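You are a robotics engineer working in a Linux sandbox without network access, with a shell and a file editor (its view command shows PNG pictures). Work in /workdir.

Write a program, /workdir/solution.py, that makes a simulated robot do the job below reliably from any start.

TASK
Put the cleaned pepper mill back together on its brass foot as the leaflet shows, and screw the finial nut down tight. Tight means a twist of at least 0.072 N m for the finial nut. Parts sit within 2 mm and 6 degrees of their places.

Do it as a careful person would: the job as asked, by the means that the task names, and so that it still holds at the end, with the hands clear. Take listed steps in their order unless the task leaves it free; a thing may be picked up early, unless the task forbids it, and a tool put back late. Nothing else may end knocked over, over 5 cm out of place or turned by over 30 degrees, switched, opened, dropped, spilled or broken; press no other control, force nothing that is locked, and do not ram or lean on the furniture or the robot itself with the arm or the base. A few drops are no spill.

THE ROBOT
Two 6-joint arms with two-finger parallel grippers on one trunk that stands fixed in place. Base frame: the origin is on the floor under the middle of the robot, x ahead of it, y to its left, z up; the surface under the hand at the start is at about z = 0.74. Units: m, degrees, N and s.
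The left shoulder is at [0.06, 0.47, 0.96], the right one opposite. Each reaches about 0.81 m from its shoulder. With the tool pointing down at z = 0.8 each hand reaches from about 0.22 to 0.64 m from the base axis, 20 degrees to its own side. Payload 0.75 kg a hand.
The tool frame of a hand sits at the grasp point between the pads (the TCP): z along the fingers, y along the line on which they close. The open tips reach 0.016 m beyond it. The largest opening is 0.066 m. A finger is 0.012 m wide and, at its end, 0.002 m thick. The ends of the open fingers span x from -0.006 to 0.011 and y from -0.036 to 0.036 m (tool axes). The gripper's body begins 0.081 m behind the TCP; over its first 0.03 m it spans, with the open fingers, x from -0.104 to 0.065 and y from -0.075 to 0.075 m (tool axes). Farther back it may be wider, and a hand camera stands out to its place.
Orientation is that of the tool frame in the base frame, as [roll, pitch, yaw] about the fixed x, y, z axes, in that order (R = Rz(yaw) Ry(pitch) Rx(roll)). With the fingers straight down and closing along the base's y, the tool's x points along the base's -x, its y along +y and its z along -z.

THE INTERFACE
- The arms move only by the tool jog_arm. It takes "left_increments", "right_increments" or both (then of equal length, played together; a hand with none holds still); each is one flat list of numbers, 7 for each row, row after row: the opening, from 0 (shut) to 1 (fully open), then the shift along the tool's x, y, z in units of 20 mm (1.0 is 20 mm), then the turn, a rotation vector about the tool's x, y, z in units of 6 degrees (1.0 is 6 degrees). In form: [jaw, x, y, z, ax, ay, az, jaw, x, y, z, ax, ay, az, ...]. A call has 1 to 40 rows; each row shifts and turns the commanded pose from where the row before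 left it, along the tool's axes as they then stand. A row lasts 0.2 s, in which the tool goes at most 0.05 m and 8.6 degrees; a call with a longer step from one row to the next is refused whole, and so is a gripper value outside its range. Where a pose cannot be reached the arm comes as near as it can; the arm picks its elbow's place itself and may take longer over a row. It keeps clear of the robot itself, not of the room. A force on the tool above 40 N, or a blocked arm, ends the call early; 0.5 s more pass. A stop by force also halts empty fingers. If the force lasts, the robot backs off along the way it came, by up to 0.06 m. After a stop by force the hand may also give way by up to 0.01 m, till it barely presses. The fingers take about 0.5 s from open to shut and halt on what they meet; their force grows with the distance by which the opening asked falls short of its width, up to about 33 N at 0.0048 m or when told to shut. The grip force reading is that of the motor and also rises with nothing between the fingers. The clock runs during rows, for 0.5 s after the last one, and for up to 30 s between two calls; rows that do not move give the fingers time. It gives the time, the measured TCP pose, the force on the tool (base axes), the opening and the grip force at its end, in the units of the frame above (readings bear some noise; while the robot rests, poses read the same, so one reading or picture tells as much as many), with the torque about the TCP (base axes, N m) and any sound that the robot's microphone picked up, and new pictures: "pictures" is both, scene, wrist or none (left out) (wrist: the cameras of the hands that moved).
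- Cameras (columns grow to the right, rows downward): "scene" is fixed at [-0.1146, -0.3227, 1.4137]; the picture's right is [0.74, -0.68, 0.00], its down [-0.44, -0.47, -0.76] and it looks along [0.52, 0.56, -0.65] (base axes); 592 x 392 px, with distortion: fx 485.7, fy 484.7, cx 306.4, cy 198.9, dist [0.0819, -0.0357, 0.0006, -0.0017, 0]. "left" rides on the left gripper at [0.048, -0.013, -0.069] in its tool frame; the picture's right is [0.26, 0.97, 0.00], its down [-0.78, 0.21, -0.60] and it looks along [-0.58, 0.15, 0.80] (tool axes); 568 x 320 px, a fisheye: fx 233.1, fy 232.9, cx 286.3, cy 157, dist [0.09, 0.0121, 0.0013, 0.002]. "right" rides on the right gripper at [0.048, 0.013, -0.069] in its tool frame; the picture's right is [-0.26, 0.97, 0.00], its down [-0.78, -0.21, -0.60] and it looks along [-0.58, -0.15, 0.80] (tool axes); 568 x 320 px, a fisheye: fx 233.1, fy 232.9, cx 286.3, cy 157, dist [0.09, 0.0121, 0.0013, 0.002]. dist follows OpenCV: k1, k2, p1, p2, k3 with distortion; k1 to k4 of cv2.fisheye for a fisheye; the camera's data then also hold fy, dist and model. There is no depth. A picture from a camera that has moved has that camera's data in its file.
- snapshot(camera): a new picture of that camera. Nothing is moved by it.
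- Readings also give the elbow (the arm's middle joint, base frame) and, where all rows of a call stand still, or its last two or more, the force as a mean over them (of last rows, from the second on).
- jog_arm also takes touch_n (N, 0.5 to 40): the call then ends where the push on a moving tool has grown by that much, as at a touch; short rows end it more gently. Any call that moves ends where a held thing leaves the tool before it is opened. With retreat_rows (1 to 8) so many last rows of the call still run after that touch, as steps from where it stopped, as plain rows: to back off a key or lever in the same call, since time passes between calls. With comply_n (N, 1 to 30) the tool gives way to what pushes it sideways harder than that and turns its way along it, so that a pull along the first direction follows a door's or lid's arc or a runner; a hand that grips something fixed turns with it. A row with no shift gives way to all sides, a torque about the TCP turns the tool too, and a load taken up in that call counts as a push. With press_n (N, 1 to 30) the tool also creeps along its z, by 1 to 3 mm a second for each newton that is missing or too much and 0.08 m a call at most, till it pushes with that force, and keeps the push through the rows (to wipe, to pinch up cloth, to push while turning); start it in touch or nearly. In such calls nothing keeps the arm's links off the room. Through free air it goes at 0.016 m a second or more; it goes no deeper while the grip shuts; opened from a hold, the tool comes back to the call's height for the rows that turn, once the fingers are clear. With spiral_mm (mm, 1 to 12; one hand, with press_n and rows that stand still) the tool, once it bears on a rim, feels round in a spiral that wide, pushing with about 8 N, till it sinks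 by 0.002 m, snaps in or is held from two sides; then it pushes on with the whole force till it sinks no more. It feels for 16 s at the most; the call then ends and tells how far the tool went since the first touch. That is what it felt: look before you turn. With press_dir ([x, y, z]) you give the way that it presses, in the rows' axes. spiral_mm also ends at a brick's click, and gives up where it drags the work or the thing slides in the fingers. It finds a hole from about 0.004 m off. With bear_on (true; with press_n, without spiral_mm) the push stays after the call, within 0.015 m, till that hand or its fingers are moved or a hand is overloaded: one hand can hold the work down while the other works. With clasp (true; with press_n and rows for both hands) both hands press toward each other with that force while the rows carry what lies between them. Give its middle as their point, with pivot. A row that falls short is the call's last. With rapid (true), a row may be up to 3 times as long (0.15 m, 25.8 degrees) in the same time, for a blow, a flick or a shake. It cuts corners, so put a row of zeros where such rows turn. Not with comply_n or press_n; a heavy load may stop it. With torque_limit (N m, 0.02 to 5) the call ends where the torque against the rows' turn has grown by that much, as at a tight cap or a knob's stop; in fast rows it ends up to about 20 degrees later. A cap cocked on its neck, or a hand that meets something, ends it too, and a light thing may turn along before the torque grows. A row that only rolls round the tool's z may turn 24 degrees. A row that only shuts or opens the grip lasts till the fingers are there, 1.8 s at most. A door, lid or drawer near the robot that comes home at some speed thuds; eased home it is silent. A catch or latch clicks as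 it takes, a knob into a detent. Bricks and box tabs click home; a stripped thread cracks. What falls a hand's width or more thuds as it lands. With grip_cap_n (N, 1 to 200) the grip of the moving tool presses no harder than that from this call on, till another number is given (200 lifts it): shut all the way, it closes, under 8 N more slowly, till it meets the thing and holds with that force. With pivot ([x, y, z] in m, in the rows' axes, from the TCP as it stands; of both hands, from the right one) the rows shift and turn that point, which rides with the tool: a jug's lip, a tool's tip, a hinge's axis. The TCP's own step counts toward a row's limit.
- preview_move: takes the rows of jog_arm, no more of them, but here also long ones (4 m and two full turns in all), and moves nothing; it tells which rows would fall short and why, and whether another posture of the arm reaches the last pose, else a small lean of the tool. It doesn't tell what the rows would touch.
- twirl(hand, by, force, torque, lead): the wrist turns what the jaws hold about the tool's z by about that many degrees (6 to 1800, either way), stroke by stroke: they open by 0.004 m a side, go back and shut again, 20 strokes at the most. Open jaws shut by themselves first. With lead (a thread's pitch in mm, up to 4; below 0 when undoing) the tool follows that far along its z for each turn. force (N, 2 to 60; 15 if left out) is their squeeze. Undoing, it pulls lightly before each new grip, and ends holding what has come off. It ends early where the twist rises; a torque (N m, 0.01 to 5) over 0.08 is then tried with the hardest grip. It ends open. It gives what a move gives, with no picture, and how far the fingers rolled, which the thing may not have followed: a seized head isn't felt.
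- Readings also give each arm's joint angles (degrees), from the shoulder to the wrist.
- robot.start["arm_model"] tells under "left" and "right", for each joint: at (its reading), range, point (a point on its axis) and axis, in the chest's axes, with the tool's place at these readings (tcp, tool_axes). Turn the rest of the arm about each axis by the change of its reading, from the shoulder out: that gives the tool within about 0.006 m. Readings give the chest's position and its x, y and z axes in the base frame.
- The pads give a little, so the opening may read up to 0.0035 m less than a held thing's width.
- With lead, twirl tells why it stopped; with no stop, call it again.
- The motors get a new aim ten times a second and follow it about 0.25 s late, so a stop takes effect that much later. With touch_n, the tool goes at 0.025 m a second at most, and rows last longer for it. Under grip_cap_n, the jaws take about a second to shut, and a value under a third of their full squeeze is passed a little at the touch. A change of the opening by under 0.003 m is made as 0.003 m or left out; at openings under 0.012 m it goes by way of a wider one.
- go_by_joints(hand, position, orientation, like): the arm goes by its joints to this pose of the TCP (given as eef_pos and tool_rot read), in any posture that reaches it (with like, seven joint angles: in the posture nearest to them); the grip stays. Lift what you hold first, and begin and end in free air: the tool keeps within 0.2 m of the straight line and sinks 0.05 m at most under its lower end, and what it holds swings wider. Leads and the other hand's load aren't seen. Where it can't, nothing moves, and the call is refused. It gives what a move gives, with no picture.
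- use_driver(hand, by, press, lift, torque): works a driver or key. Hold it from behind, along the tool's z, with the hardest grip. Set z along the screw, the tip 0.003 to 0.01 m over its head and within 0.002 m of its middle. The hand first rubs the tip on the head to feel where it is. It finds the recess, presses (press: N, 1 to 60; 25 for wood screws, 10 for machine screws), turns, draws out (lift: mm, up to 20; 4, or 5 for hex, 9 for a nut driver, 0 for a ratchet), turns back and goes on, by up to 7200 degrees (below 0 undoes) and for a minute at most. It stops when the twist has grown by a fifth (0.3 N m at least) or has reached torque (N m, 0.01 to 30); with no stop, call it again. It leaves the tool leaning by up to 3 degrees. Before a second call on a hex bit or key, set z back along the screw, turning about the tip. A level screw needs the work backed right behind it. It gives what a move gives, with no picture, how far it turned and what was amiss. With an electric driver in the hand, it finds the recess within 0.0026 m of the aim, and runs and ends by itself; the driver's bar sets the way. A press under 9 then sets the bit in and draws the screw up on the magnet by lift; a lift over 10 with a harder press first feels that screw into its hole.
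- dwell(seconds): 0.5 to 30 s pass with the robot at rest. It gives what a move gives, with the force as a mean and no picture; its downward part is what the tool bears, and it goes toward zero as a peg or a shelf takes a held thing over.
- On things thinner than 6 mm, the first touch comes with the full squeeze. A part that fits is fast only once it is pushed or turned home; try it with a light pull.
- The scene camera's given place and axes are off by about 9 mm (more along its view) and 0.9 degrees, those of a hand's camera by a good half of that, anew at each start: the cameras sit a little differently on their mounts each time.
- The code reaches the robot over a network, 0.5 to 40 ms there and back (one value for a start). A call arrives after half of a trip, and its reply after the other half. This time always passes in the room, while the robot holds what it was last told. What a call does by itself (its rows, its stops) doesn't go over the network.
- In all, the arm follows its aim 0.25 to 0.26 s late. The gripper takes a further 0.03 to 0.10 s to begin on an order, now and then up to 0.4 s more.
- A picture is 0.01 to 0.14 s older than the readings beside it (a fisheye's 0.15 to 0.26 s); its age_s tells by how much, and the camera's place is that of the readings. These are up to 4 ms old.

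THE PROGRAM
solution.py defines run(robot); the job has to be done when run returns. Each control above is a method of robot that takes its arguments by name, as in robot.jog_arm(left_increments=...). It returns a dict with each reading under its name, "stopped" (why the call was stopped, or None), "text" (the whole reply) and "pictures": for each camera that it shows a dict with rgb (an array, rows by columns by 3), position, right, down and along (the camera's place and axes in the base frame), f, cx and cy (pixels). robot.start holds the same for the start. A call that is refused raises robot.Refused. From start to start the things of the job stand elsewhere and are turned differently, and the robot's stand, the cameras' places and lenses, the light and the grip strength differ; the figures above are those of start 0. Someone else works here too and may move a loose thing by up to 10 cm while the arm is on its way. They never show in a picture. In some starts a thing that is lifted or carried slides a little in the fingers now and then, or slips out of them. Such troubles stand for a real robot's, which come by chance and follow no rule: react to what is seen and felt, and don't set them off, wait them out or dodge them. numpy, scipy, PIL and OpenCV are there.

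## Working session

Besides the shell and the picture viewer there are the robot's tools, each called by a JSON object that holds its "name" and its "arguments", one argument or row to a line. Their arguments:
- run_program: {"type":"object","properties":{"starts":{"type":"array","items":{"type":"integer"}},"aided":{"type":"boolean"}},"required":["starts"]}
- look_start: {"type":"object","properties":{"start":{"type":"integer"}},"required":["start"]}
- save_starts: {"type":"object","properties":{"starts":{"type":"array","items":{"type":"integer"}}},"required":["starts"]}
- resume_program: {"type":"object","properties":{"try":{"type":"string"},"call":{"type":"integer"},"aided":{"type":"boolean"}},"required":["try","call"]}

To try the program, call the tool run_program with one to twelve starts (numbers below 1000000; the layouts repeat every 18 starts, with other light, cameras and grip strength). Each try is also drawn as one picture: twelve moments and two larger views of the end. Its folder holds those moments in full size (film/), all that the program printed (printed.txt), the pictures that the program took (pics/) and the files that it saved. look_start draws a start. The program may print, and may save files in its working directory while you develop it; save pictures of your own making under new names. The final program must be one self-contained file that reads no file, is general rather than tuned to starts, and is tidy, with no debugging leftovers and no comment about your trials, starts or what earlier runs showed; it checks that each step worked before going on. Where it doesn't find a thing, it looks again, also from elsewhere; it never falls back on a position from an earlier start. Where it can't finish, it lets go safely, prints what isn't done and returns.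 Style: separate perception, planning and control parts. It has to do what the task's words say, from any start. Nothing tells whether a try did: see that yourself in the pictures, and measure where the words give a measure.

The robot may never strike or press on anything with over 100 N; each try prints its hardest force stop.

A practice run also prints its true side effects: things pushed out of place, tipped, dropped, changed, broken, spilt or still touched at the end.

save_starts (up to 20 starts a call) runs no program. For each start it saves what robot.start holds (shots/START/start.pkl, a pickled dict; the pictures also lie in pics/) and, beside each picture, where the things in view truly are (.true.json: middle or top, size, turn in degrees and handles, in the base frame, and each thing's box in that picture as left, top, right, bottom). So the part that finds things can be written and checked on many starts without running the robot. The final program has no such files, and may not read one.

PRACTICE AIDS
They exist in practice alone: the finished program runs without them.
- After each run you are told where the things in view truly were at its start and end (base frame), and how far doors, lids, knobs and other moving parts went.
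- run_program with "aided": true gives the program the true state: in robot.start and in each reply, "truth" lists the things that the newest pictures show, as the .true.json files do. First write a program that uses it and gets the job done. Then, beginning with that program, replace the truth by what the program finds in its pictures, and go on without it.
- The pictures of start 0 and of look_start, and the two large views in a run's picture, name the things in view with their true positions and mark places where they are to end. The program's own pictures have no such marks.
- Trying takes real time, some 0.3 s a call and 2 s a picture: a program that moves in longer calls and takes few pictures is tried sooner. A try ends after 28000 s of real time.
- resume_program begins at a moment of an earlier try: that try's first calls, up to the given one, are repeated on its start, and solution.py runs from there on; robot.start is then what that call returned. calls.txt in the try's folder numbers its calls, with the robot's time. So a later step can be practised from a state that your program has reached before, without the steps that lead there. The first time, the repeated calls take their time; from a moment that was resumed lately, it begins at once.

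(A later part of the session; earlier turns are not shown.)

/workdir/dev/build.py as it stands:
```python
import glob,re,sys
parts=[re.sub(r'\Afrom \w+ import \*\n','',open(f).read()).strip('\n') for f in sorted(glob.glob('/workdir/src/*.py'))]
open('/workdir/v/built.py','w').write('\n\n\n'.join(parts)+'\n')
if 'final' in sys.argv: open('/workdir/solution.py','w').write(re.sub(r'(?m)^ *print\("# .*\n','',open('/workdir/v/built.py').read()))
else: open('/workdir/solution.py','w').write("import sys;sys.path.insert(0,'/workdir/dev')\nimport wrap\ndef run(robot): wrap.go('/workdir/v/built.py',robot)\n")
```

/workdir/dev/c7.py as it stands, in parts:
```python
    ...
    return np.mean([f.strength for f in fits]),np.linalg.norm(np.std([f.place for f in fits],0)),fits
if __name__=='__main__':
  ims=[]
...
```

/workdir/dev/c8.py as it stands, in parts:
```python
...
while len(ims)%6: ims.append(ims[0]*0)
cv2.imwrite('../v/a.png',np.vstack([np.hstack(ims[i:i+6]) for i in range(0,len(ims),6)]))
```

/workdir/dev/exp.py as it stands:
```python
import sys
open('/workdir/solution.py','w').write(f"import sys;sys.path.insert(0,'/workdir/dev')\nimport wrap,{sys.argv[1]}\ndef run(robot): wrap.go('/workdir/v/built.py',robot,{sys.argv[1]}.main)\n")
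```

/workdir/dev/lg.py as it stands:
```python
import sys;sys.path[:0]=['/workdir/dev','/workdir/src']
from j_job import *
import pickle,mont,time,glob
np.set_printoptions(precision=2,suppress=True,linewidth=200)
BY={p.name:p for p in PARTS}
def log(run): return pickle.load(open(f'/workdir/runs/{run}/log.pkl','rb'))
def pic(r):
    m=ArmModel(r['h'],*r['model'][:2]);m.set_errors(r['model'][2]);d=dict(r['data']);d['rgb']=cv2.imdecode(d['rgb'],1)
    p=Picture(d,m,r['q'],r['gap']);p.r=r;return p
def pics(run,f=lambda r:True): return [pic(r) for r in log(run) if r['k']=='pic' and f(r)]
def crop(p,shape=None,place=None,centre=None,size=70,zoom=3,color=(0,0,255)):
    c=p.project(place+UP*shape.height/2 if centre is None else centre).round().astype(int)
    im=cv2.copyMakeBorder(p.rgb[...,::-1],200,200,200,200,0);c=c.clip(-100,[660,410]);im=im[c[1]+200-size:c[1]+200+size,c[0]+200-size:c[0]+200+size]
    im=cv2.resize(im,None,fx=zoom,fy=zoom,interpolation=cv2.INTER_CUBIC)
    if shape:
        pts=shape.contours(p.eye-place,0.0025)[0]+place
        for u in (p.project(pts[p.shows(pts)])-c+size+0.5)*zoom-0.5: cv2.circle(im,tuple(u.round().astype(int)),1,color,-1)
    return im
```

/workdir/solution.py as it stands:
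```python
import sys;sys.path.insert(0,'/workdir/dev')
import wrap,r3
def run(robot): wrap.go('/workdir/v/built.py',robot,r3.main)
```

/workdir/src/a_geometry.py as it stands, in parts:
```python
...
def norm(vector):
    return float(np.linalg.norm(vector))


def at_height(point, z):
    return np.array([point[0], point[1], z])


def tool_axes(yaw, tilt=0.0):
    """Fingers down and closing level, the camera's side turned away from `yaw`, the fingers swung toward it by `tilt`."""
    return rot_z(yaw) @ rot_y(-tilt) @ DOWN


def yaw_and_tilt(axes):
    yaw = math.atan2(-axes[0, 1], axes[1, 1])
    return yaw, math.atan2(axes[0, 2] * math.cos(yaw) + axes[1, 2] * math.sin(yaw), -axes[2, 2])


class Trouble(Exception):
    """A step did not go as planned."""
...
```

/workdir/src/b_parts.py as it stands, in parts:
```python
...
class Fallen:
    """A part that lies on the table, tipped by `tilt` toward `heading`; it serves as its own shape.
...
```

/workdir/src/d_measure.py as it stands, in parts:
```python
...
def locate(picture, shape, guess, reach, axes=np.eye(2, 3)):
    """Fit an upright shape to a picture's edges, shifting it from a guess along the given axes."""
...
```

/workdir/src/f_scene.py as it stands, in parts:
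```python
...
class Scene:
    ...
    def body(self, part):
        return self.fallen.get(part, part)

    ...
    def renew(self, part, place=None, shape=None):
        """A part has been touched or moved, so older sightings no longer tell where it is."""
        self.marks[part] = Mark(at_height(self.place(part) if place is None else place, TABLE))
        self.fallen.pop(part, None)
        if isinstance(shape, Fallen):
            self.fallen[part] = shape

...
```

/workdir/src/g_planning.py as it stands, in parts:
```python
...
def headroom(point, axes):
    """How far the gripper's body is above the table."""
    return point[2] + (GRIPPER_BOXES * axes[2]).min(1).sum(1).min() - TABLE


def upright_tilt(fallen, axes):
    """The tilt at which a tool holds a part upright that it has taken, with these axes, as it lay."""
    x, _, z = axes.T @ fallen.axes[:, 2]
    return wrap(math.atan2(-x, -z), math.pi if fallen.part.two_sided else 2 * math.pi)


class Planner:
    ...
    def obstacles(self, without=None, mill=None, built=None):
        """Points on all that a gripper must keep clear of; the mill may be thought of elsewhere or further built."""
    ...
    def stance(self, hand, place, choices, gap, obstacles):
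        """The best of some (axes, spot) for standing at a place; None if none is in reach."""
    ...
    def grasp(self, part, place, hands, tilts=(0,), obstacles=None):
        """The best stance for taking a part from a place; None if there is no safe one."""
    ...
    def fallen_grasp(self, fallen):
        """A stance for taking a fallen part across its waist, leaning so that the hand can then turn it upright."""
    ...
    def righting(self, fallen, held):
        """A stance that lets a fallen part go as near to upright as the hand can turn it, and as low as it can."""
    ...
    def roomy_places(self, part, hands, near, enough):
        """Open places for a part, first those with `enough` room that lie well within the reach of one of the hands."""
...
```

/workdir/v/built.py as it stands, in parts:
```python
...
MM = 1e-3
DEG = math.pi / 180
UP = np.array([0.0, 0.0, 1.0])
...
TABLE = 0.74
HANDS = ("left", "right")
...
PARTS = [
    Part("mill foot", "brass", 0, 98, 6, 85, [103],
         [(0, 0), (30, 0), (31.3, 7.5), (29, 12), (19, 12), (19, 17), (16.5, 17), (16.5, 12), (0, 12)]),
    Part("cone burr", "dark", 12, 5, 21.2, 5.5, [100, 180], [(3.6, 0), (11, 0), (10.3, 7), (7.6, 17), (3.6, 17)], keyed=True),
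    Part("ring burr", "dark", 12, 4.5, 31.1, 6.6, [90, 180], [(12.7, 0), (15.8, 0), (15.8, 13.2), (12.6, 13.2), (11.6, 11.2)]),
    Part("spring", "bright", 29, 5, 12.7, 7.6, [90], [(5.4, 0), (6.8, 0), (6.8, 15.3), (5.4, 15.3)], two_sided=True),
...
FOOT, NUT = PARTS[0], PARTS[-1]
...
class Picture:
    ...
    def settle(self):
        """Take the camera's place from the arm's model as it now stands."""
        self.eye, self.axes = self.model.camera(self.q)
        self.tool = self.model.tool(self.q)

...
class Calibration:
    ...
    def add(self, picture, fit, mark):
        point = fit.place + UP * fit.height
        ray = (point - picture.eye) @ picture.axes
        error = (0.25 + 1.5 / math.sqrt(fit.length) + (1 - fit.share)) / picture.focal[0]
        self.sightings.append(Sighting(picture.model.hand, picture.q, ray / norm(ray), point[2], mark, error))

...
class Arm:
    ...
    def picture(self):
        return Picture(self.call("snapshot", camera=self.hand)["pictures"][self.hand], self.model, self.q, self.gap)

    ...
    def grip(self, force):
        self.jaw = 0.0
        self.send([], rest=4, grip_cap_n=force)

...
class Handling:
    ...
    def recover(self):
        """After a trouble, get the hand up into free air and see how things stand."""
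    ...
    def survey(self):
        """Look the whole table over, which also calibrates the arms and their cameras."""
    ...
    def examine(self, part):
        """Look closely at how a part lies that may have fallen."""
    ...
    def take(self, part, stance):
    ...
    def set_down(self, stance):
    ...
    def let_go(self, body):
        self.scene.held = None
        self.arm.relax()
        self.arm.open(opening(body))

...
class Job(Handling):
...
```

View /workdir/v/a.png

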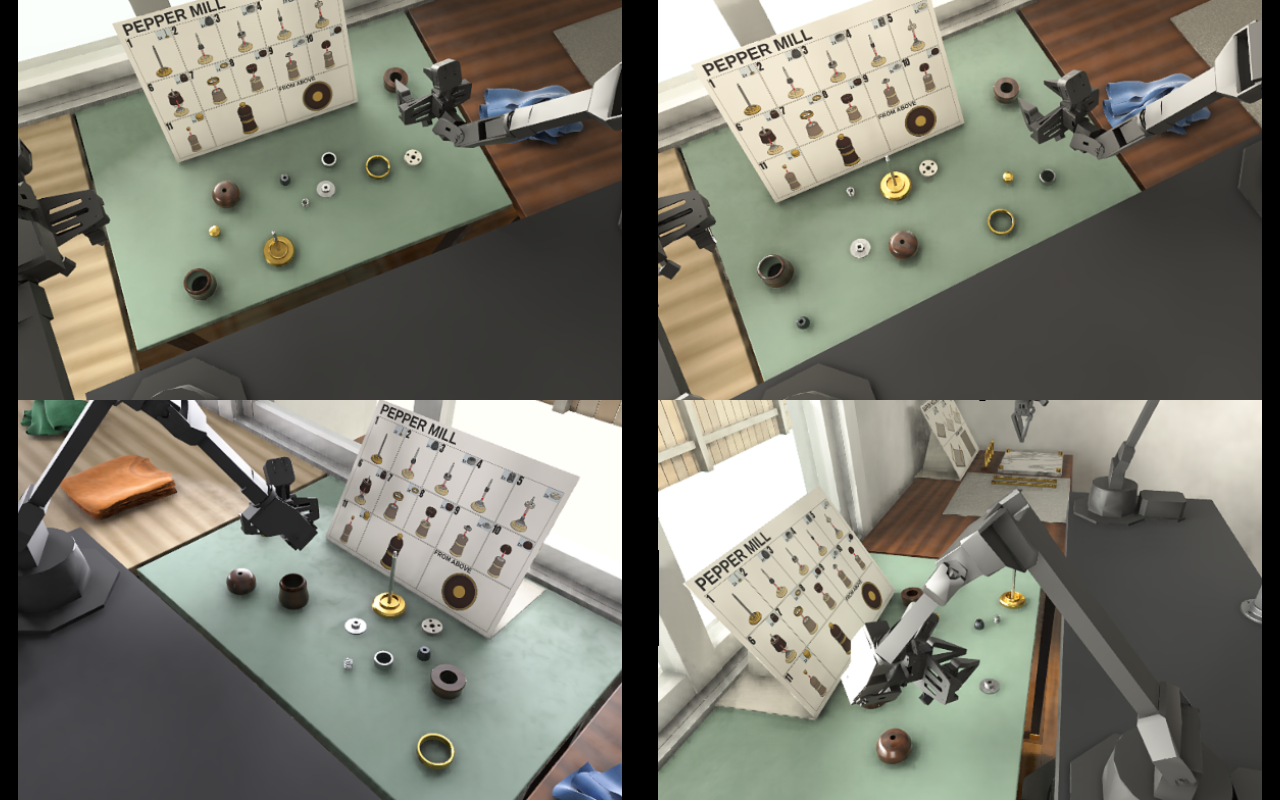

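```bash
cd /workdir; cat > dev/r3.py <<'E'
"""topple parts with the righting machinery, then examine them and stand them up again"""
import numpy as np,wrap as W
def main(G,robot,plan=5):
    globals().update({k:v for k,v in G.items() if not k.startswith('__') and k!='print'})
    job=Job(robot);job.survey();S=job.scene;PL=job.planner
    rng=np.random.default_rng(int(S.place(FOOT)[0]*1e6))
    def truth(part):
        job.arm.picture();return W.cur['log'][-1]['truth'].get(part.name)
    def release(part,waist,upright,tilt,hand):
        ax=tool_axes(0,tilt);level=Fallen(part,abs(upright-tilt),0).grip[2]
        drop=max(0,0.008-headroom(UP*(TABLE+level)-ax@waist,ax));spot=waist-ax.T@UP*(level+drop+3*MM)
        for place in PL.roomy_places(part,[hand],job.hold.point,0.1)[:40]:
            yaws=rng.permutation(PL.yaws(hand,place))[:4]
            st=PL.stance(hand,place,[(tool_axes(y,tilt),spot) for y in yaws],0.066,PL.obstacles(part))
            if st and st.room>0.007:
                job.set_down(st);S.unsure.add(part);return
        raise Trouble('no release')
    nm=lambda b:'up' if b in PARTS else '%d/%d'%(round(b.tilt/DEG),round(b.heading/DEG))
    def exam(part):
        t=truth(part)
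        if t and (part is not FOOT or t['tilt']<10): S.renew(part,np.array(t['centre']))
        W.cur['note']=(part.name,len(W.cur['log']))
        try: job.examine(part)
        finally: W.cur['note']=None
        t=truth(part);b=S.body(part);ok=abs(t['tilt']-(0 if b is part else b.tilt/DEG))<20 or part.two_sided and t['tilt']>170 and b is part
        out.append('%s=%s%s'%(t['tilt'],nm(b),'' if ok else '!'))
        if not ok:
            P=[G['Picture'](dict(r['data'],rgb=cv2.imdecode(r['data']['rgb'],1)),job.arms[r['h']].model,r['q'],r['gap']) for r in W.cur['log'] if r['k']=='pic' and r['note']==note0()]
            lies=[b for b in part.lies() if abs(t['tilt']-(0 if b is part else b.tilt/DEG))<20] or [part]
            g=at_height(t['centre'],TABLE)
            b=max(lies,key=lambda b:sum(locate(p,b.shape,g,4*MM).strength for p in P));S.renew(part,g,b)
        return t
    def note0(): return [r['note'] for r in W.cur['log'] if r['k']=='pic' and r['note']][-1]
    for part in [PARTS[1:][i] for i in rng.permutation(len(PARTS)-1)[:plan]]:
        out=[part.name[:7]]
        try:
            sts=[s for s in (PL.grasp(part,S.place(part),HANDS,(t,)) for t in (-40,-30,-20)) if s]
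            if not sts: continue
            job.take(part,sts[0]);t0=yaw_and_tilt(sts[0].axes)[1]
            waist=job.hold.spot+job.hold.axes.T@UP*part.waist
            release(part,waist,t0,t0+88*DEG,sts[0].hand)
            for k in range(3):
                t=exam(part)
                if part not in S.fallen or k==2: break
                st=PL.fallen_grasp(S.fallen[part]);job.take(part,st);f=S.fallen[part]
                s2=PL.righting(f,job.hold)
                out.append('[%.0f>%.0f of %.0f]'%(yaw_and_tilt(st.axes)[1]/DEG,yaw_and_tilt(s2.axes)[1]/DEG,upright_tilt(f,st.axes)/DEG))
                job.set_down(s2)
        except Trouble as e:
            out.append(str(e)[:50]);job.recover()
            if S.held: job.let_go(S.held)
        print(' '.join(out))
E
python dev/build.py; python dev/exp.py r3
```

```text
(no output)
```

{"name": "run_program", "arguments": {
  "starts": [3],
  "aided": true
}}

```text
start 3: the program ran to its end; ended at 661 s after 415 calls; force stops 0; side effects: none; picture: runs/027_start3/film.png
truly, at the start (base frame, m): mill foot middle [0.312, 0.234, 0.807], turned 97.0 degrees; cone burr middle [0.455, 0.169, 0.749], turned -139.0 degrees; ring burr middle [0.464, 0.065, 0.747], turned 124.0 degrees; spring middle [0.389, 0.148, 0.748], turned 145.0 degrees; shaft guide middle [0.404, -0.108, 0.744], turned 130.0 degrees; tall barrel middle [0.301, 0.396, 0.764], turned 47.0 degrees; brass band middle [0.41, -0.027, 0.746], turned -111.0 degrees; short barrel middle [0.522, -0.168, 0.754], turned -31.0 degrees; drive plate middle [0.405, 0.096, 0.746], turned -5.0 degrees; mill head middle [0.466, 0.294, 0.756], turned 30.0 degrees; finial nut middle [0.397, 0.34, 0.75], turned 149.0 degrees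; pepper mill leaflet middle [0.673, 0.158, 0.873], turned -90.0 degrees
truly, at the end (base frame, m): mill foot middle [0.312, 0.234, 0.807], turned 97.0 degrees; cone burr middle [0.455, 0.169, 0.749], turned -139.0 degrees; ring burr middle [0.303, 0.066, 0.747], turned -76.0 degrees; spring middle [0.389, 0.148, 0.748], turned 145.0 degrees; shaft guide middle [0.404, -0.108, 0.744], turned 130.0 degrees; tall barrel middle [0.332, 0.432, 0.764], turned -70.0 degrees; brass band middle [0.3, -0.179, 0.746], turned -174.0 degrees; short barrel middle [0.547, -0.147, 0.754], turned -128.0 degrees; drive plate middle [0.405, 0.096, 0.746], turned -5.0 degrees; mill head middle [0.466, 0.294, 0.756], turned 30.0 degrees; finial nut middle [0.491, 0.427, 0.75], turned -108.0 degrees; blue napkin middle [0.4, -0.411, 0.759], its own corners [[0.316, -0.414, 0.75], [0.394, -0.519, 0.742], [0.442, -0.312, 0.76], [0.369, -0.293, 0.743]], 21% lying open
finial  84=85/210 [-35>50 of 50] 0=up
short b 83=84/255 [-35>49 of 49] 0=up
tall ba 96=96/240 [-35>61 of 61] 0=up
ring bu 90=90/195 [45>-40 of -45] 0=up
brass b 90=90/60 [-35>55 of 55] 180=up
calls 415
```

{"name": "run_program", "arguments": {
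  "starts": [0,9,10,12,15,6],
  "aided": true
}}

```text
start 0: the program ran to its end; ended at 605 s after 367 calls; force stops 0; side effects: none; picture: runs/028_start0/film.png
truly, at the start (base frame, m): mill foot middle [0.406, 0.215, 0.807], turned 147.0 degrees; cone burr middle [0.49, 0.203, 0.749], turned 158.0 degrees; ring burr middle [0.307, 0.099, 0.747], turned 117.0 degrees; spring middle [0.526, 0.352, 0.748], turned -53.0 degrees; shaft guide middle [0.301, 0.209, 0.744], turned 18.0 degrees; tall barrel middle [0.31, 0.408, 0.764], turned -67.0 degrees; brass band middle [0.3, -0.099, 0.746], turned -149.0 degrees; short barrel middle [0.448, 0.016, 0.754], turned -85.0 degrees; drive plate middle [0.532, 0.047, 0.746], turned 134.0 degrees; mill head middle [0.452, 0.33, 0.756], turned -45.0 degrees; finial nut middle [0.528, 0.132, 0.75], turned -85.0 degrees; pepper mill leaflet middle [0.675, 0.217, 0.873], turned -91.0 degrees
truly, at the end (base frame, m): mill foot middle [0.406, 0.215, 0.807], turned 147.0 degrees; cone burr middle [0.49, 0.203, 0.749], turned 158.0 degrees; ring burr middle [0.307, 0.099, 0.747], turned 117.0 degrees; spring middle [0.494, 0.44, 0.747], turned 146.0 degrees; shaft guide middle [0.314, 0.339, 0.744], turned -73.0 degrees; tall barrel middle [0.36, 0.449, 0.764], turned 172.0 degrees; brass band middle [0.327, -0.048, 0.746], turned 50.0 degrees; short barrel middle [0.448, -0.145, 0.754], turned -70.0 degrees; drive plate middle [0.532, 0.047, 0.746], turned 134.0 degrees; mill head middle [0.452, 0.33, 0.756], turned -45.0 degrees; finial nut middle [0.528, 0.132, 0.75], turned -85.0 degrees; folded orange t-shirt middle [0.362, 0.815, 0.771], turned -89.0 degrees; blue napkin middle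 [0.4, -0.411, 0.759], its own corners [[0.316, -0.414, 0.75], [0.394, -0.519, 0.742], [0.442, -0.312, 0.76], [0.369, -0.293, 0.743]], 21% lying open; pepper mill leaflet middle [0.675, 0.217, 0.873], turned -91.0 degrees; folded orange t-shirt middle [0.365, 0.819, 0.75], turned -91.0 degrees
spring 90=90/60 the spring is not where it was
tall ba 96=96/240 [-35>61 of 61] 0=up
short b 83=84/150 [-35>49 of 49] 0=up
  ! 475 set_down/sink ["left hand out of reach, approached as far as the arm can: row 2 (row 2: the arm would meet the robot's body; s"]
  ! 484 let_go/open ['heard: thud']
shaft g 90=90/75 [-35>55 of 55] the left arm stopped: out of reach
brass b 90=90/120 [-35>55 of 55] 180=up
calls 367

start 9: the program ran to its end; ended at 587 s after 353 calls; force stops 0; side effects: none; picture: runs/028_start9/film.png
truly, at the start (base frame, m): mill foot middle [0.514, 0.109, 0.807], turned 105.0 degrees; cone burr middle [0.464, -0.013, 0.749], turned -139.0 degrees; ring burr middle [0.402, 0.025, 0.747], turned 134.0 degrees; spring middle [0.352, 0.061, 0.748], turned -91.0 degrees; shaft guide middle [0.527, 0.018, 0.744], turned 50.0 degrees; tall barrel middle [0.398, 0.251, 0.764], turned -172.0 degrees; brass band middle [0.327, -0.142, 0.746], turned -107.0 degrees; short barrel middle [0.435, -0.081, 0.754], turned 0.0 degrees; drive plate middle [0.431, 0.117, 0.746], turned -180.0 degrees; mill head middle [0.35, 0.351, 0.756], turned 124.0 degrees; finial nut middle [0.286, 0.435, 0.75], turned 39.0 degrees; pepper mill leaflet middle [0.674, 0.14, 0.873], turned -90.0 degrees
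truly, at the end (base frame, m): mill foot middle [0.514, 0.109, 0.807], turned 105.0 degrees; cone burr middle [0.464, -0.013, 0.749], turned -139.0 degrees; ring burr middle [0.48, 0.491, 0.747], turned 107.0 degrees; spring middle [0.352, 0.061, 0.748], turned -91.0 degrees; shaft guide middle [0.546, -0.153, 0.744], turned 112.0 degrees; tall barrel middle [0.398, 0.251, 0.764], turned -172.0 degrees; brass band middle [0.307, -0.14, 0.767], turned -21.0 degrees; short barrel middle [0.435, -0.081, 0.754], turned 0.0 degrees; drive plate middle [0.494, 0.35, 0.746], turned -126.0 degrees; mill head middle [0.35, 0.351, 0.756], turned 124.0 degrees; finial nut middle [0.581, 0.448, 0.75], turned -153.0 degrees; blue napkin middle [0.4, -0.411, 0.759], its own corners [[0.316, -0.414, 0.75], [0.394, -0.519, 0.742], [0.442, -0.312, 0.76], [0.369, -0.293, 0.743]], 21% lying open; pepper mill leaflet middle [0.674, 0.14, 0.873], turned -90.0 degrees; folded orange t-shirt middle [0.362, 0.815, 0.771], turned -89.0 degrees; folded orange t-shirt middle [0.365, 0.819, 0.75], turned -91.0 degrees
ring bu 90=90/270 [-35>55 of 55] 180=up! the ring burr is not where it was
drive p 0=up
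brass b 90=90/75 the brass band is not where it was
finial  87=85/15 [-35>50 of 50] 0=up
shaft g 90=90/75 [-35>55 of 55] 0=up
calls 353

start 10: the program ran to its end; ended at 805 s after 477 calls; force stops 0; side effects: none; picture: runs/028_start10/film.png
truly, at the start (base frame, m): mill foot middle [0.294, -0.085, 0.807], turned -21.0 degrees; cone burr middle [0.356, 0.029, 0.749], turned 101.0 degrees; ring burr middle [0.465, 0.098, 0.747], turned 130.0 degrees; spring middle [0.319, 0.003, 0.748], turned -96.0 degrees; shaft guide middle [0.46, 0.182, 0.744], turned -124.0 degrees; tall barrel middle [0.511, 0.278, 0.764], turned 8.0 degrees; brass band middle [0.467, -0.122, 0.746], turned 9.0 degrees; short barrel middle [0.531, -0.034, 0.754], turned 166.0 degrees; drive plate middle [0.311, 0.107, 0.746], turned -93.0 degrees; mill head middle [0.434, 0.383, 0.756], turned -130.0 degrees; finial nut middle [0.46, 0.028, 0.75], turned -168.0 degrees; blue napkin middle [0.4, -0.411, 0.759], its own corners [[0.316, -0.414, 0.75], [0.394, -0.519, 0.742], [0.442, -0.312, 0.76], [0.369, -0.293, 0.743]], 21% lying open; pepper mill leaflet middle [0.684, 0.137, 0.873], turned -90.0 degrees
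truly, at the end (base frame, m): mill foot middle [0.294, -0.085, 0.807], turned -21.0 degrees; cone burr middle [0.46, 0.438, 0.749], turned 35.0 degrees; ring burr middle [0.323, 0.254, 0.756], turned -8.0 degrees; spring middle [0.347, 0.436, 0.748], turned 1.0 degrees; shaft guide middle [0.46, 0.182, 0.744], turned -124.0 degrees; tall barrel middle [0.511, 0.278, 0.764], turned 8.0 degrees; brass band middle [0.467, -0.122, 0.746], turned 9.0 degrees; short barrel middle [0.386, -0.204, 0.754], turned 167.0 degrees; drive plate middle [0.311, 0.107, 0.746], turned -93.0 degrees; mill head middle [0.38, 0.31, 0.756], turned -137.0 degrees; finial nut middle [0.429, 0.062, 0.75], turned 103.0 degrees; pepper mill leaflet middle [0.684, 0.137, 0.873], turned -90.0 degrees; blue napkin middle [0.4, -0.411, 0.759], its own corners [[0.316, -0.414, 0.75], [0.394, -0.519, 0.742], [0.442, -0.312, 0.76], [0.369, -0.293, 0.743]], 21% lying open
short b 83=84/285 [-35>49 of 49] 0=up
ring bu 90=90/75 [-35>55 of 55] 180=up! [-35>75 of 145] 90=90/75
cone bu 90=100/105 [-35>65 of 65] 110=100/180 [-25>75 of 75] 0=up
spring 90=90/90 [-35>55 of 55] 0=up
finial  90=85/180 [-35>50 of 50] 0=up
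calls 477

start 12: the program ran to its end; ended at 577 s after 348 calls; force stops 0; side effects: none; picture: runs/028_start12/film.png
truly, at the start (base frame, m): mill foot middle [0.438, 0.183, 0.807], turned 86.0 degrees; cone burr middle [0.263, 0.445, 0.749], turned -163.0 degrees; ring burr middle [0.312, -0.102, 0.747], turned 120.0 degrees; spring middle [0.465, 0.268, 0.748], turned -137.0 degrees; shaft guide middle [0.444, 0.107, 0.744], turned 112.0 degrees; tall barrel middle [0.372, 0.453, 0.764], turned 114.0 degrees; brass band middle [0.27, 0.03, 0.746], turned -20.0 degrees; short barrel middle [0.475, -0.107, 0.754], turned 150.0 degrees; drive plate middle [0.349, 0.299, 0.746], turned -10.0 degrees; mill head middle [0.312, 0.222, 0.756], turned 98.0 degrees; finial nut middle [0.348, -0.029, 0.75], turned 134.0 degrees; pepper mill leaflet middle [0.606, 0.199, 0.873], turned -91.0 degrees
truly, at the end (base frame, m): mill foot middle [0.438, 0.183, 0.807], turned 86.0 degrees; cone burr middle [0.312, 0.478, 0.749], turned -99.0 degrees; ring burr middle [0.312, -0.102, 0.747], turned 120.0 degrees; spring middle [0.247, 0.143, 0.748], turned 51.0 degrees; shaft guide middle [0.444, 0.107, 0.744], turned 112.0 degrees; tall barrel middle [0.43, 0.419, 0.764], turned 114.0 degrees; brass band middle [0.27, 0.03, 0.746], turned -20.0 degrees; short barrel middle [0.44, -0.16, 0.754], turned 60.0 degrees; drive plate middle [0.292, 0.359, 0.746], turned 73.0 degrees; mill head middle [0.312, 0.222, 0.756], turned 98.0 degrees; finial nut middle [0.348, -0.029, 0.75], turned 134.0 degrees; blue napkin middle [0.35, -0.411, 0.759], its own corners [[0.266, -0.413, 0.75], [0.344, -0.519, 0.742], [0.392, -0.312, 0.76], [0.32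, -0.293, 0.743]], 21% lying open; pepper mill leaflet middle [0.606, 0.199, 0.873], turned -91.0 degrees
tall ba the tall barrel is not where it was
short b 83=84/195 [-35>49 of 49] 0=up
spring 90=90/0 [-35>55 of 55] 0=up
drive p 180=180/0 [-35>75 of 145] 0=up
cone bu 110=100/30 [-35>65 of 65] 0=up
calls 348

start 15: the program ran to its end; ended at 693 s after 424 calls; force stops 0; side effects: none; picture: runs/028_start15/film.png
truly, at the start (base frame, m): mill foot middle [0.333, 0.069, 0.807], turned 64.0 degrees; cone burr middle [0.305, -0.042, 0.749], turned 152.0 degrees; ring burr middle [0.3, -0.162, 0.747], turned 143.0 degrees; spring middle [0.482, -0.136, 0.748], turned 98.0 degrees; shaft guide middle [0.352, 0.204, 0.744], turned 22.0 degrees; tall barrel middle [0.28, 0.286, 0.764], turned 61.0 degrees; brass band middle [0.444, 0.154, 0.746], turned 131.0 degrees; short barrel middle [0.412, -0.202, 0.754], turned -116.0 degrees; drive plate middle [0.465, 0.061, 0.746], turned 123.0 degrees; mill head middle [0.487, 0.354, 0.756], turned 1.0 degrees; finial nut middle [0.399, -0.031, 0.75], turned 109.0 degrees; pepper mill leaflet middle [0.633, 0.105, 0.873], turned -91.0 degrees; blue napkin middle [0.35, -0.461, 0.759], its own corners [[0.266, -0.463, 0.75], [0.344, -0.569, 0.742], [0.392, -0.362, 0.76], [0.32, -0.343, 0.743]], 21% lying open
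truly, at the end (base frame, m): mill foot middle [0.333, 0.069, 0.807], turned 64.0 degrees; cone burr middle [0.305, -0.042, 0.749], turned 152.0 degrees; ring burr middle [0.3, -0.162, 0.747], turned 143.0 degrees; spring middle [0.482, -0.136, 0.748], turned 98.0 degrees; shaft guide middle [0.372, 0.286, 0.744], turned 180.0 degrees; tall barrel middle [0.257, 0.306, 0.764], turned 167.0 degrees; brass band middle [0.437, 0.202, 0.767], turned 40.0 degrees; short barrel middle [0.412, -0.202, 0.754], turned -116.0 degrees; drive plate middle [0.341, 0.421, 0.746], turned -154.0 degrees; mill head middle [0.455, 0.39, 0.756], turned 48.0 degrees; finial nut middle [0.399, -0.031, 0.75], turned 109.0 degrees; pepper mill leaflet middle [0.633, 0.105, 0.873], turned -91.0 degrees; blue napkin middle [0.35, -0.461, 0.759], its own corners [[0.266, -0.463, 0.75], [0.344, -0.569, 0.742], [0.392, -0.362, 0.76], [0.32, -0.343, 0.743]], 21% lying open
drive p 180=180/0 [-35>75 of 145] 0=up
tall ba 96=96/60 [-35>61 of 61] 0=up
mill he 180=180/0 [-35>75 of 145] 180=up! [-35>75 of 145] 0=up
shaft g 90=90/75 [-35>55 of 55] 0=up
brass b 90=90/135 a move leaves the left arm's reach
calls 424

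start 6: the program ran to its end; ended at 404 s after 264 calls; force stops 0; side effects: none; picture: runs/028_start6/film.png
truly, at the start (base frame, m): mill foot middle [0.349, -0.084, 0.807], turned -136.0 degrees; cone burr middle [0.37, 0.352, 0.749], turned -124.0 degrees; ring burr middle [0.258, -0.079, 0.747], turned -57.0 degrees; spring middle [0.471, 0.005, 0.748], turned -127.0 degrees; shaft guide middle [0.558, -0.172, 0.744], turned 101.0 degrees; tall barrel middle [0.295, 0.32, 0.764], turned 92.0 degrees; brass band middle [0.345, -0.191, 0.746], turned 60.0 degrees; short barrel middle [0.342, 0.057, 0.754], turned -90.0 degrees; drive plate middle [0.445, 0.074, 0.746], turned -62.0 degrees; mill head middle [0.248, 0.191, 0.756], turned 179.0 degrees; finial nut middle [0.4, 0.246, 0.75], turned -111.0 degrees; pepper mill leaflet middle [0.626, 0.086, 0.873], turned -91.0 degrees; blue napkin middle [0.35, -0.461, 0.759], its own corners [[0.266, -0.464, 0.75], [0.344, -0.569, 0.742], [0.392, -0.362, 0.76], [0.319, -0.343, 0.743]], 21% lying open
truly, at the end (base frame, m): mill foot middle [0.349, -0.084, 0.807], turned -136.0 degrees; cone burr middle [0.362, 0.33, 0.749], turned -126.0 degrees; ring burr middle [0.258, -0.079, 0.747], turned -57.0 degrees; spring middle [0.471, 0.005, 0.748], turned -127.0 degrees; shaft guide middle [0.507, -0.137, 0.744], turned 3.0 degrees; tall barrel middle [0.265, 0.389, 0.764], turned 100.0 degrees; brass band middle [0.345, -0.191, 0.746], turned 60.0 degrees; short barrel middle [0.342, 0.057, 0.754], turned -90.0 degrees; drive plate middle [0.445, 0.074, 0.746], turned -62.0 degrees; mill head middle [0.513, 0.341, 0.756], turned -10.0 degrees; finial nut middle [0.388, 0.2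, 0.751], turned 40.0 degrees; blue napkin middle [0.35, -0.461, 0.759], its own corners [[0.266, -0.464, 0.75], [0.344, -0.569, 0.742], [0.392, -0.362, 0.76], [0.319, -0.343, 0.743]], 21% lying open; pepper mill leaflet middle [0.626, 0.086, 0.873], turned -91.0 degrees
  ! 77 take/lift/line ['stopped in row 6 (left hand): the held thing left the tool; the commanded pose is now the measured one']
cone bu the left arm stopped: stopped in row 6 (left hand)
tall ba the tall barrel is not where it was
  ! 122 set_down ['stopped in row 7 (right hand): the held thing left the tool; the commanded pose is now the measured one']
shaft g the right arm stopped: stopped in row 7 (right han
mill he 180=180/0 [-35>75 of 145] 180=up! [-35>75 of 145] 180=up!
  ! 404 let_go/open ['heard: thud']
finial  90=85/135 [-12>73 of 73] a move leaves the left arm's reach
calls 264
```

```bash
cd /workdir/dev; cat > d1.py <<'E'
from lg import *
def groups(pat='02[78]_*'):
  for run in sorted(glob.glob('/workdir/runs/'+pat)):
    run=run.split('/')[-1];G={}
    for r in log(run):
        if r['k']=='pic' and r.get('note'): G.setdefault(r['note'],[]).append(r)
    for (k,n),R in G.items():
        P=[pic(r) for r in R]
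        for p in P: p.model=P[-1].model if P[-1].r['h']==p.r['h'] else p.model;p.settle()
        T=[r['truth'][k] for r in R if k in r['truth']]
        yield run,BY[k],P,T
if __name__=='__main__':
  ims=[]
  for run,part,P,T in groups():
    mv=norm(np.subtract(T[0]['centre'],T[-1]['centre']))*1e3
    if part.name in sys.argv[1:]:
        print(run,part.name,len(P),T[0]['tilt'],'moved %.0f'%mv)
        for p,t in zip(P,T): ims.append(cv2.putText(cv2.resize(crop(p,centre=np.array(t['centre']),size=45 if part.radius<0.02 else 75),(200,200),interpolation=cv2.INTER_AREA),str(t['tilt']),(3,14),0,0.5,(0,0,255)))
        ims+=[ims[0]*0]*(3-len(P))
  while len(ims)%6: ims.append(ims[0]*0)
  cv2.imwrite('../v/a.png',np.vstack([np.hstack(ims[i:i+6]) for i in range(0,len(ims),6)]))
E
python d1.py 'mill head' 'ring burr'
```

```text
027_start3 ring burr 3 90 moved 0
027_start3 ring burr 3 0 moved 0
028_start10 ring burr 3 90 moved 0
028_start10 ring burr 3 180 moved 0
028_start10 ring burr 3 90 moved 0
028_start15 mill head 3 180 moved 0
028_start15 mill head 3 180 moved 0
028_start15 mill head 3 0 moved 0
028_start6 mill head 3 180 moved 0
028_start6 mill head 3 180 moved 0
028_start6 mill head 3 180 moved 0
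028_start9 ring burr 3 90 moved 0
028_start9 ring burr 3 180 moved 0
```

View /workdir/v/a.png

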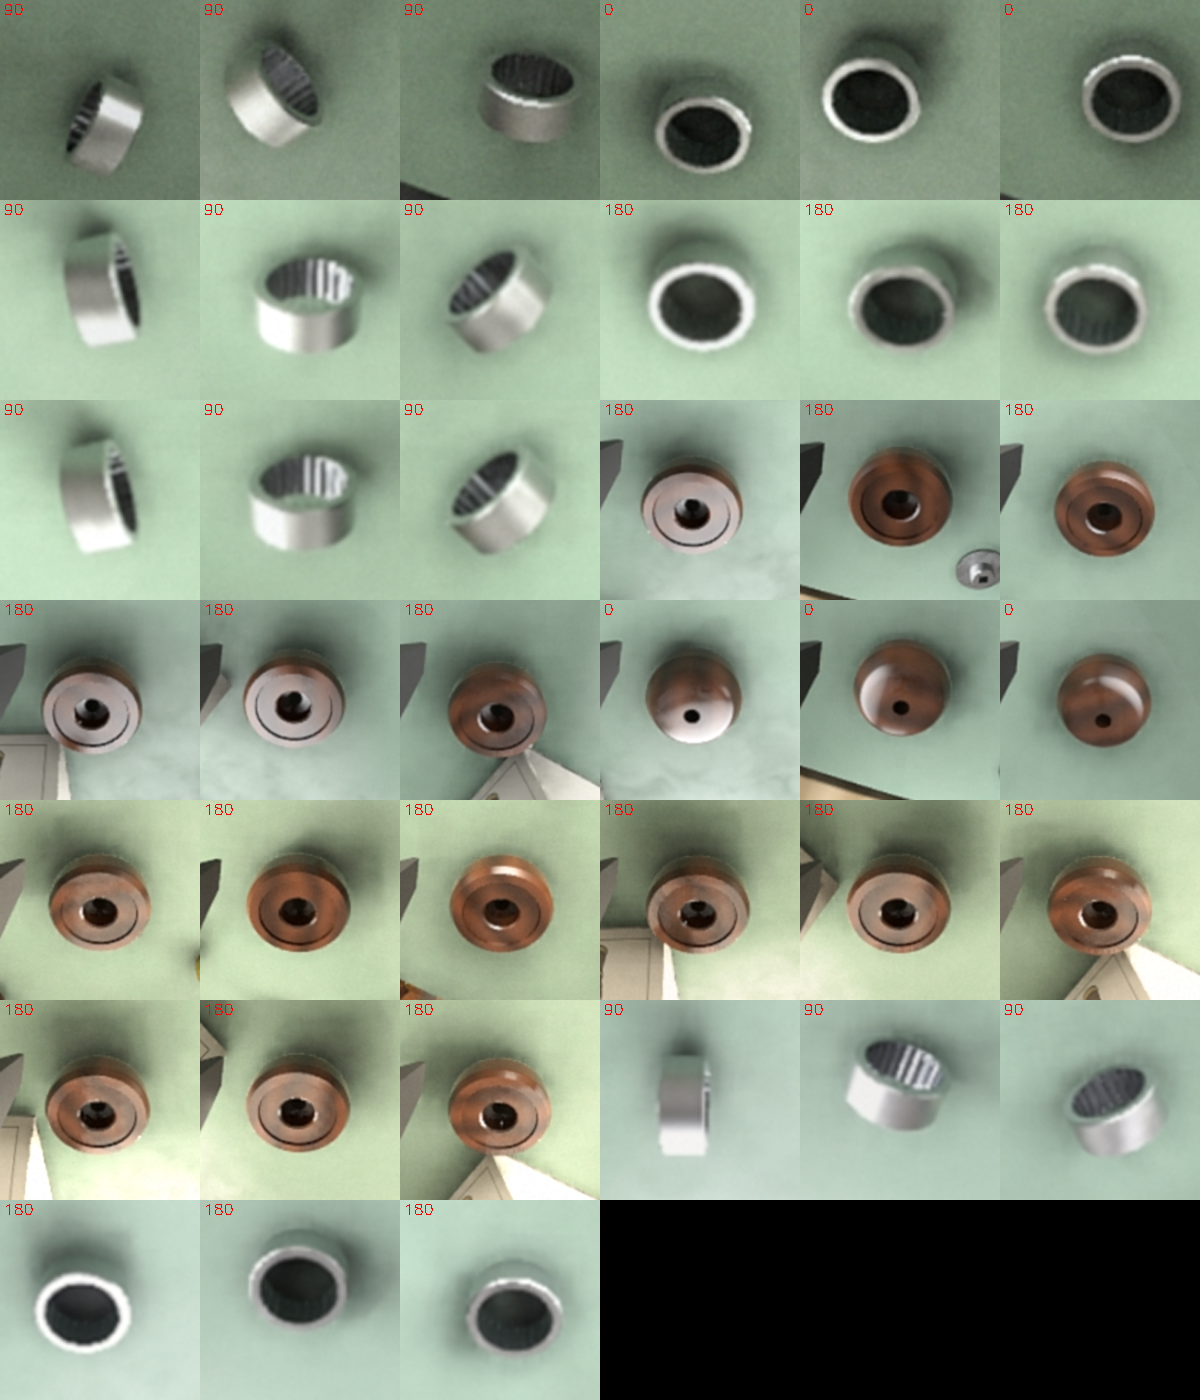

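```bash
cd /workdir/dev; python d1.py 'cone burr' 'spring' 'drive plate' | tr '\n' ';'
```

```text
028_start0 spring 3 90 moved 0;028_start10 cone burr 3 90 moved 0;028_start10 cone burr 3 110 moved 0;028_start10 cone burr 3 0 moved 0;028_start10 spring 3 90 moved 0;028_start10 spring 3 0 moved 0;028_start12 spring 3 90 moved 0;028_start12 spring 3 0 moved 0;028_start12 drive plate 3 180 moved 0;028_start12 drive plate 3 0 moved 0;028_start12 cone burr 3 110 moved 0;028_start12 cone burr 3 0 moved 0;028_start15 drive plate 3 180 moved 0;028_start15 drive plate 3 0 moved 0;028_start9 drive plate 3 0 moved 0;
```

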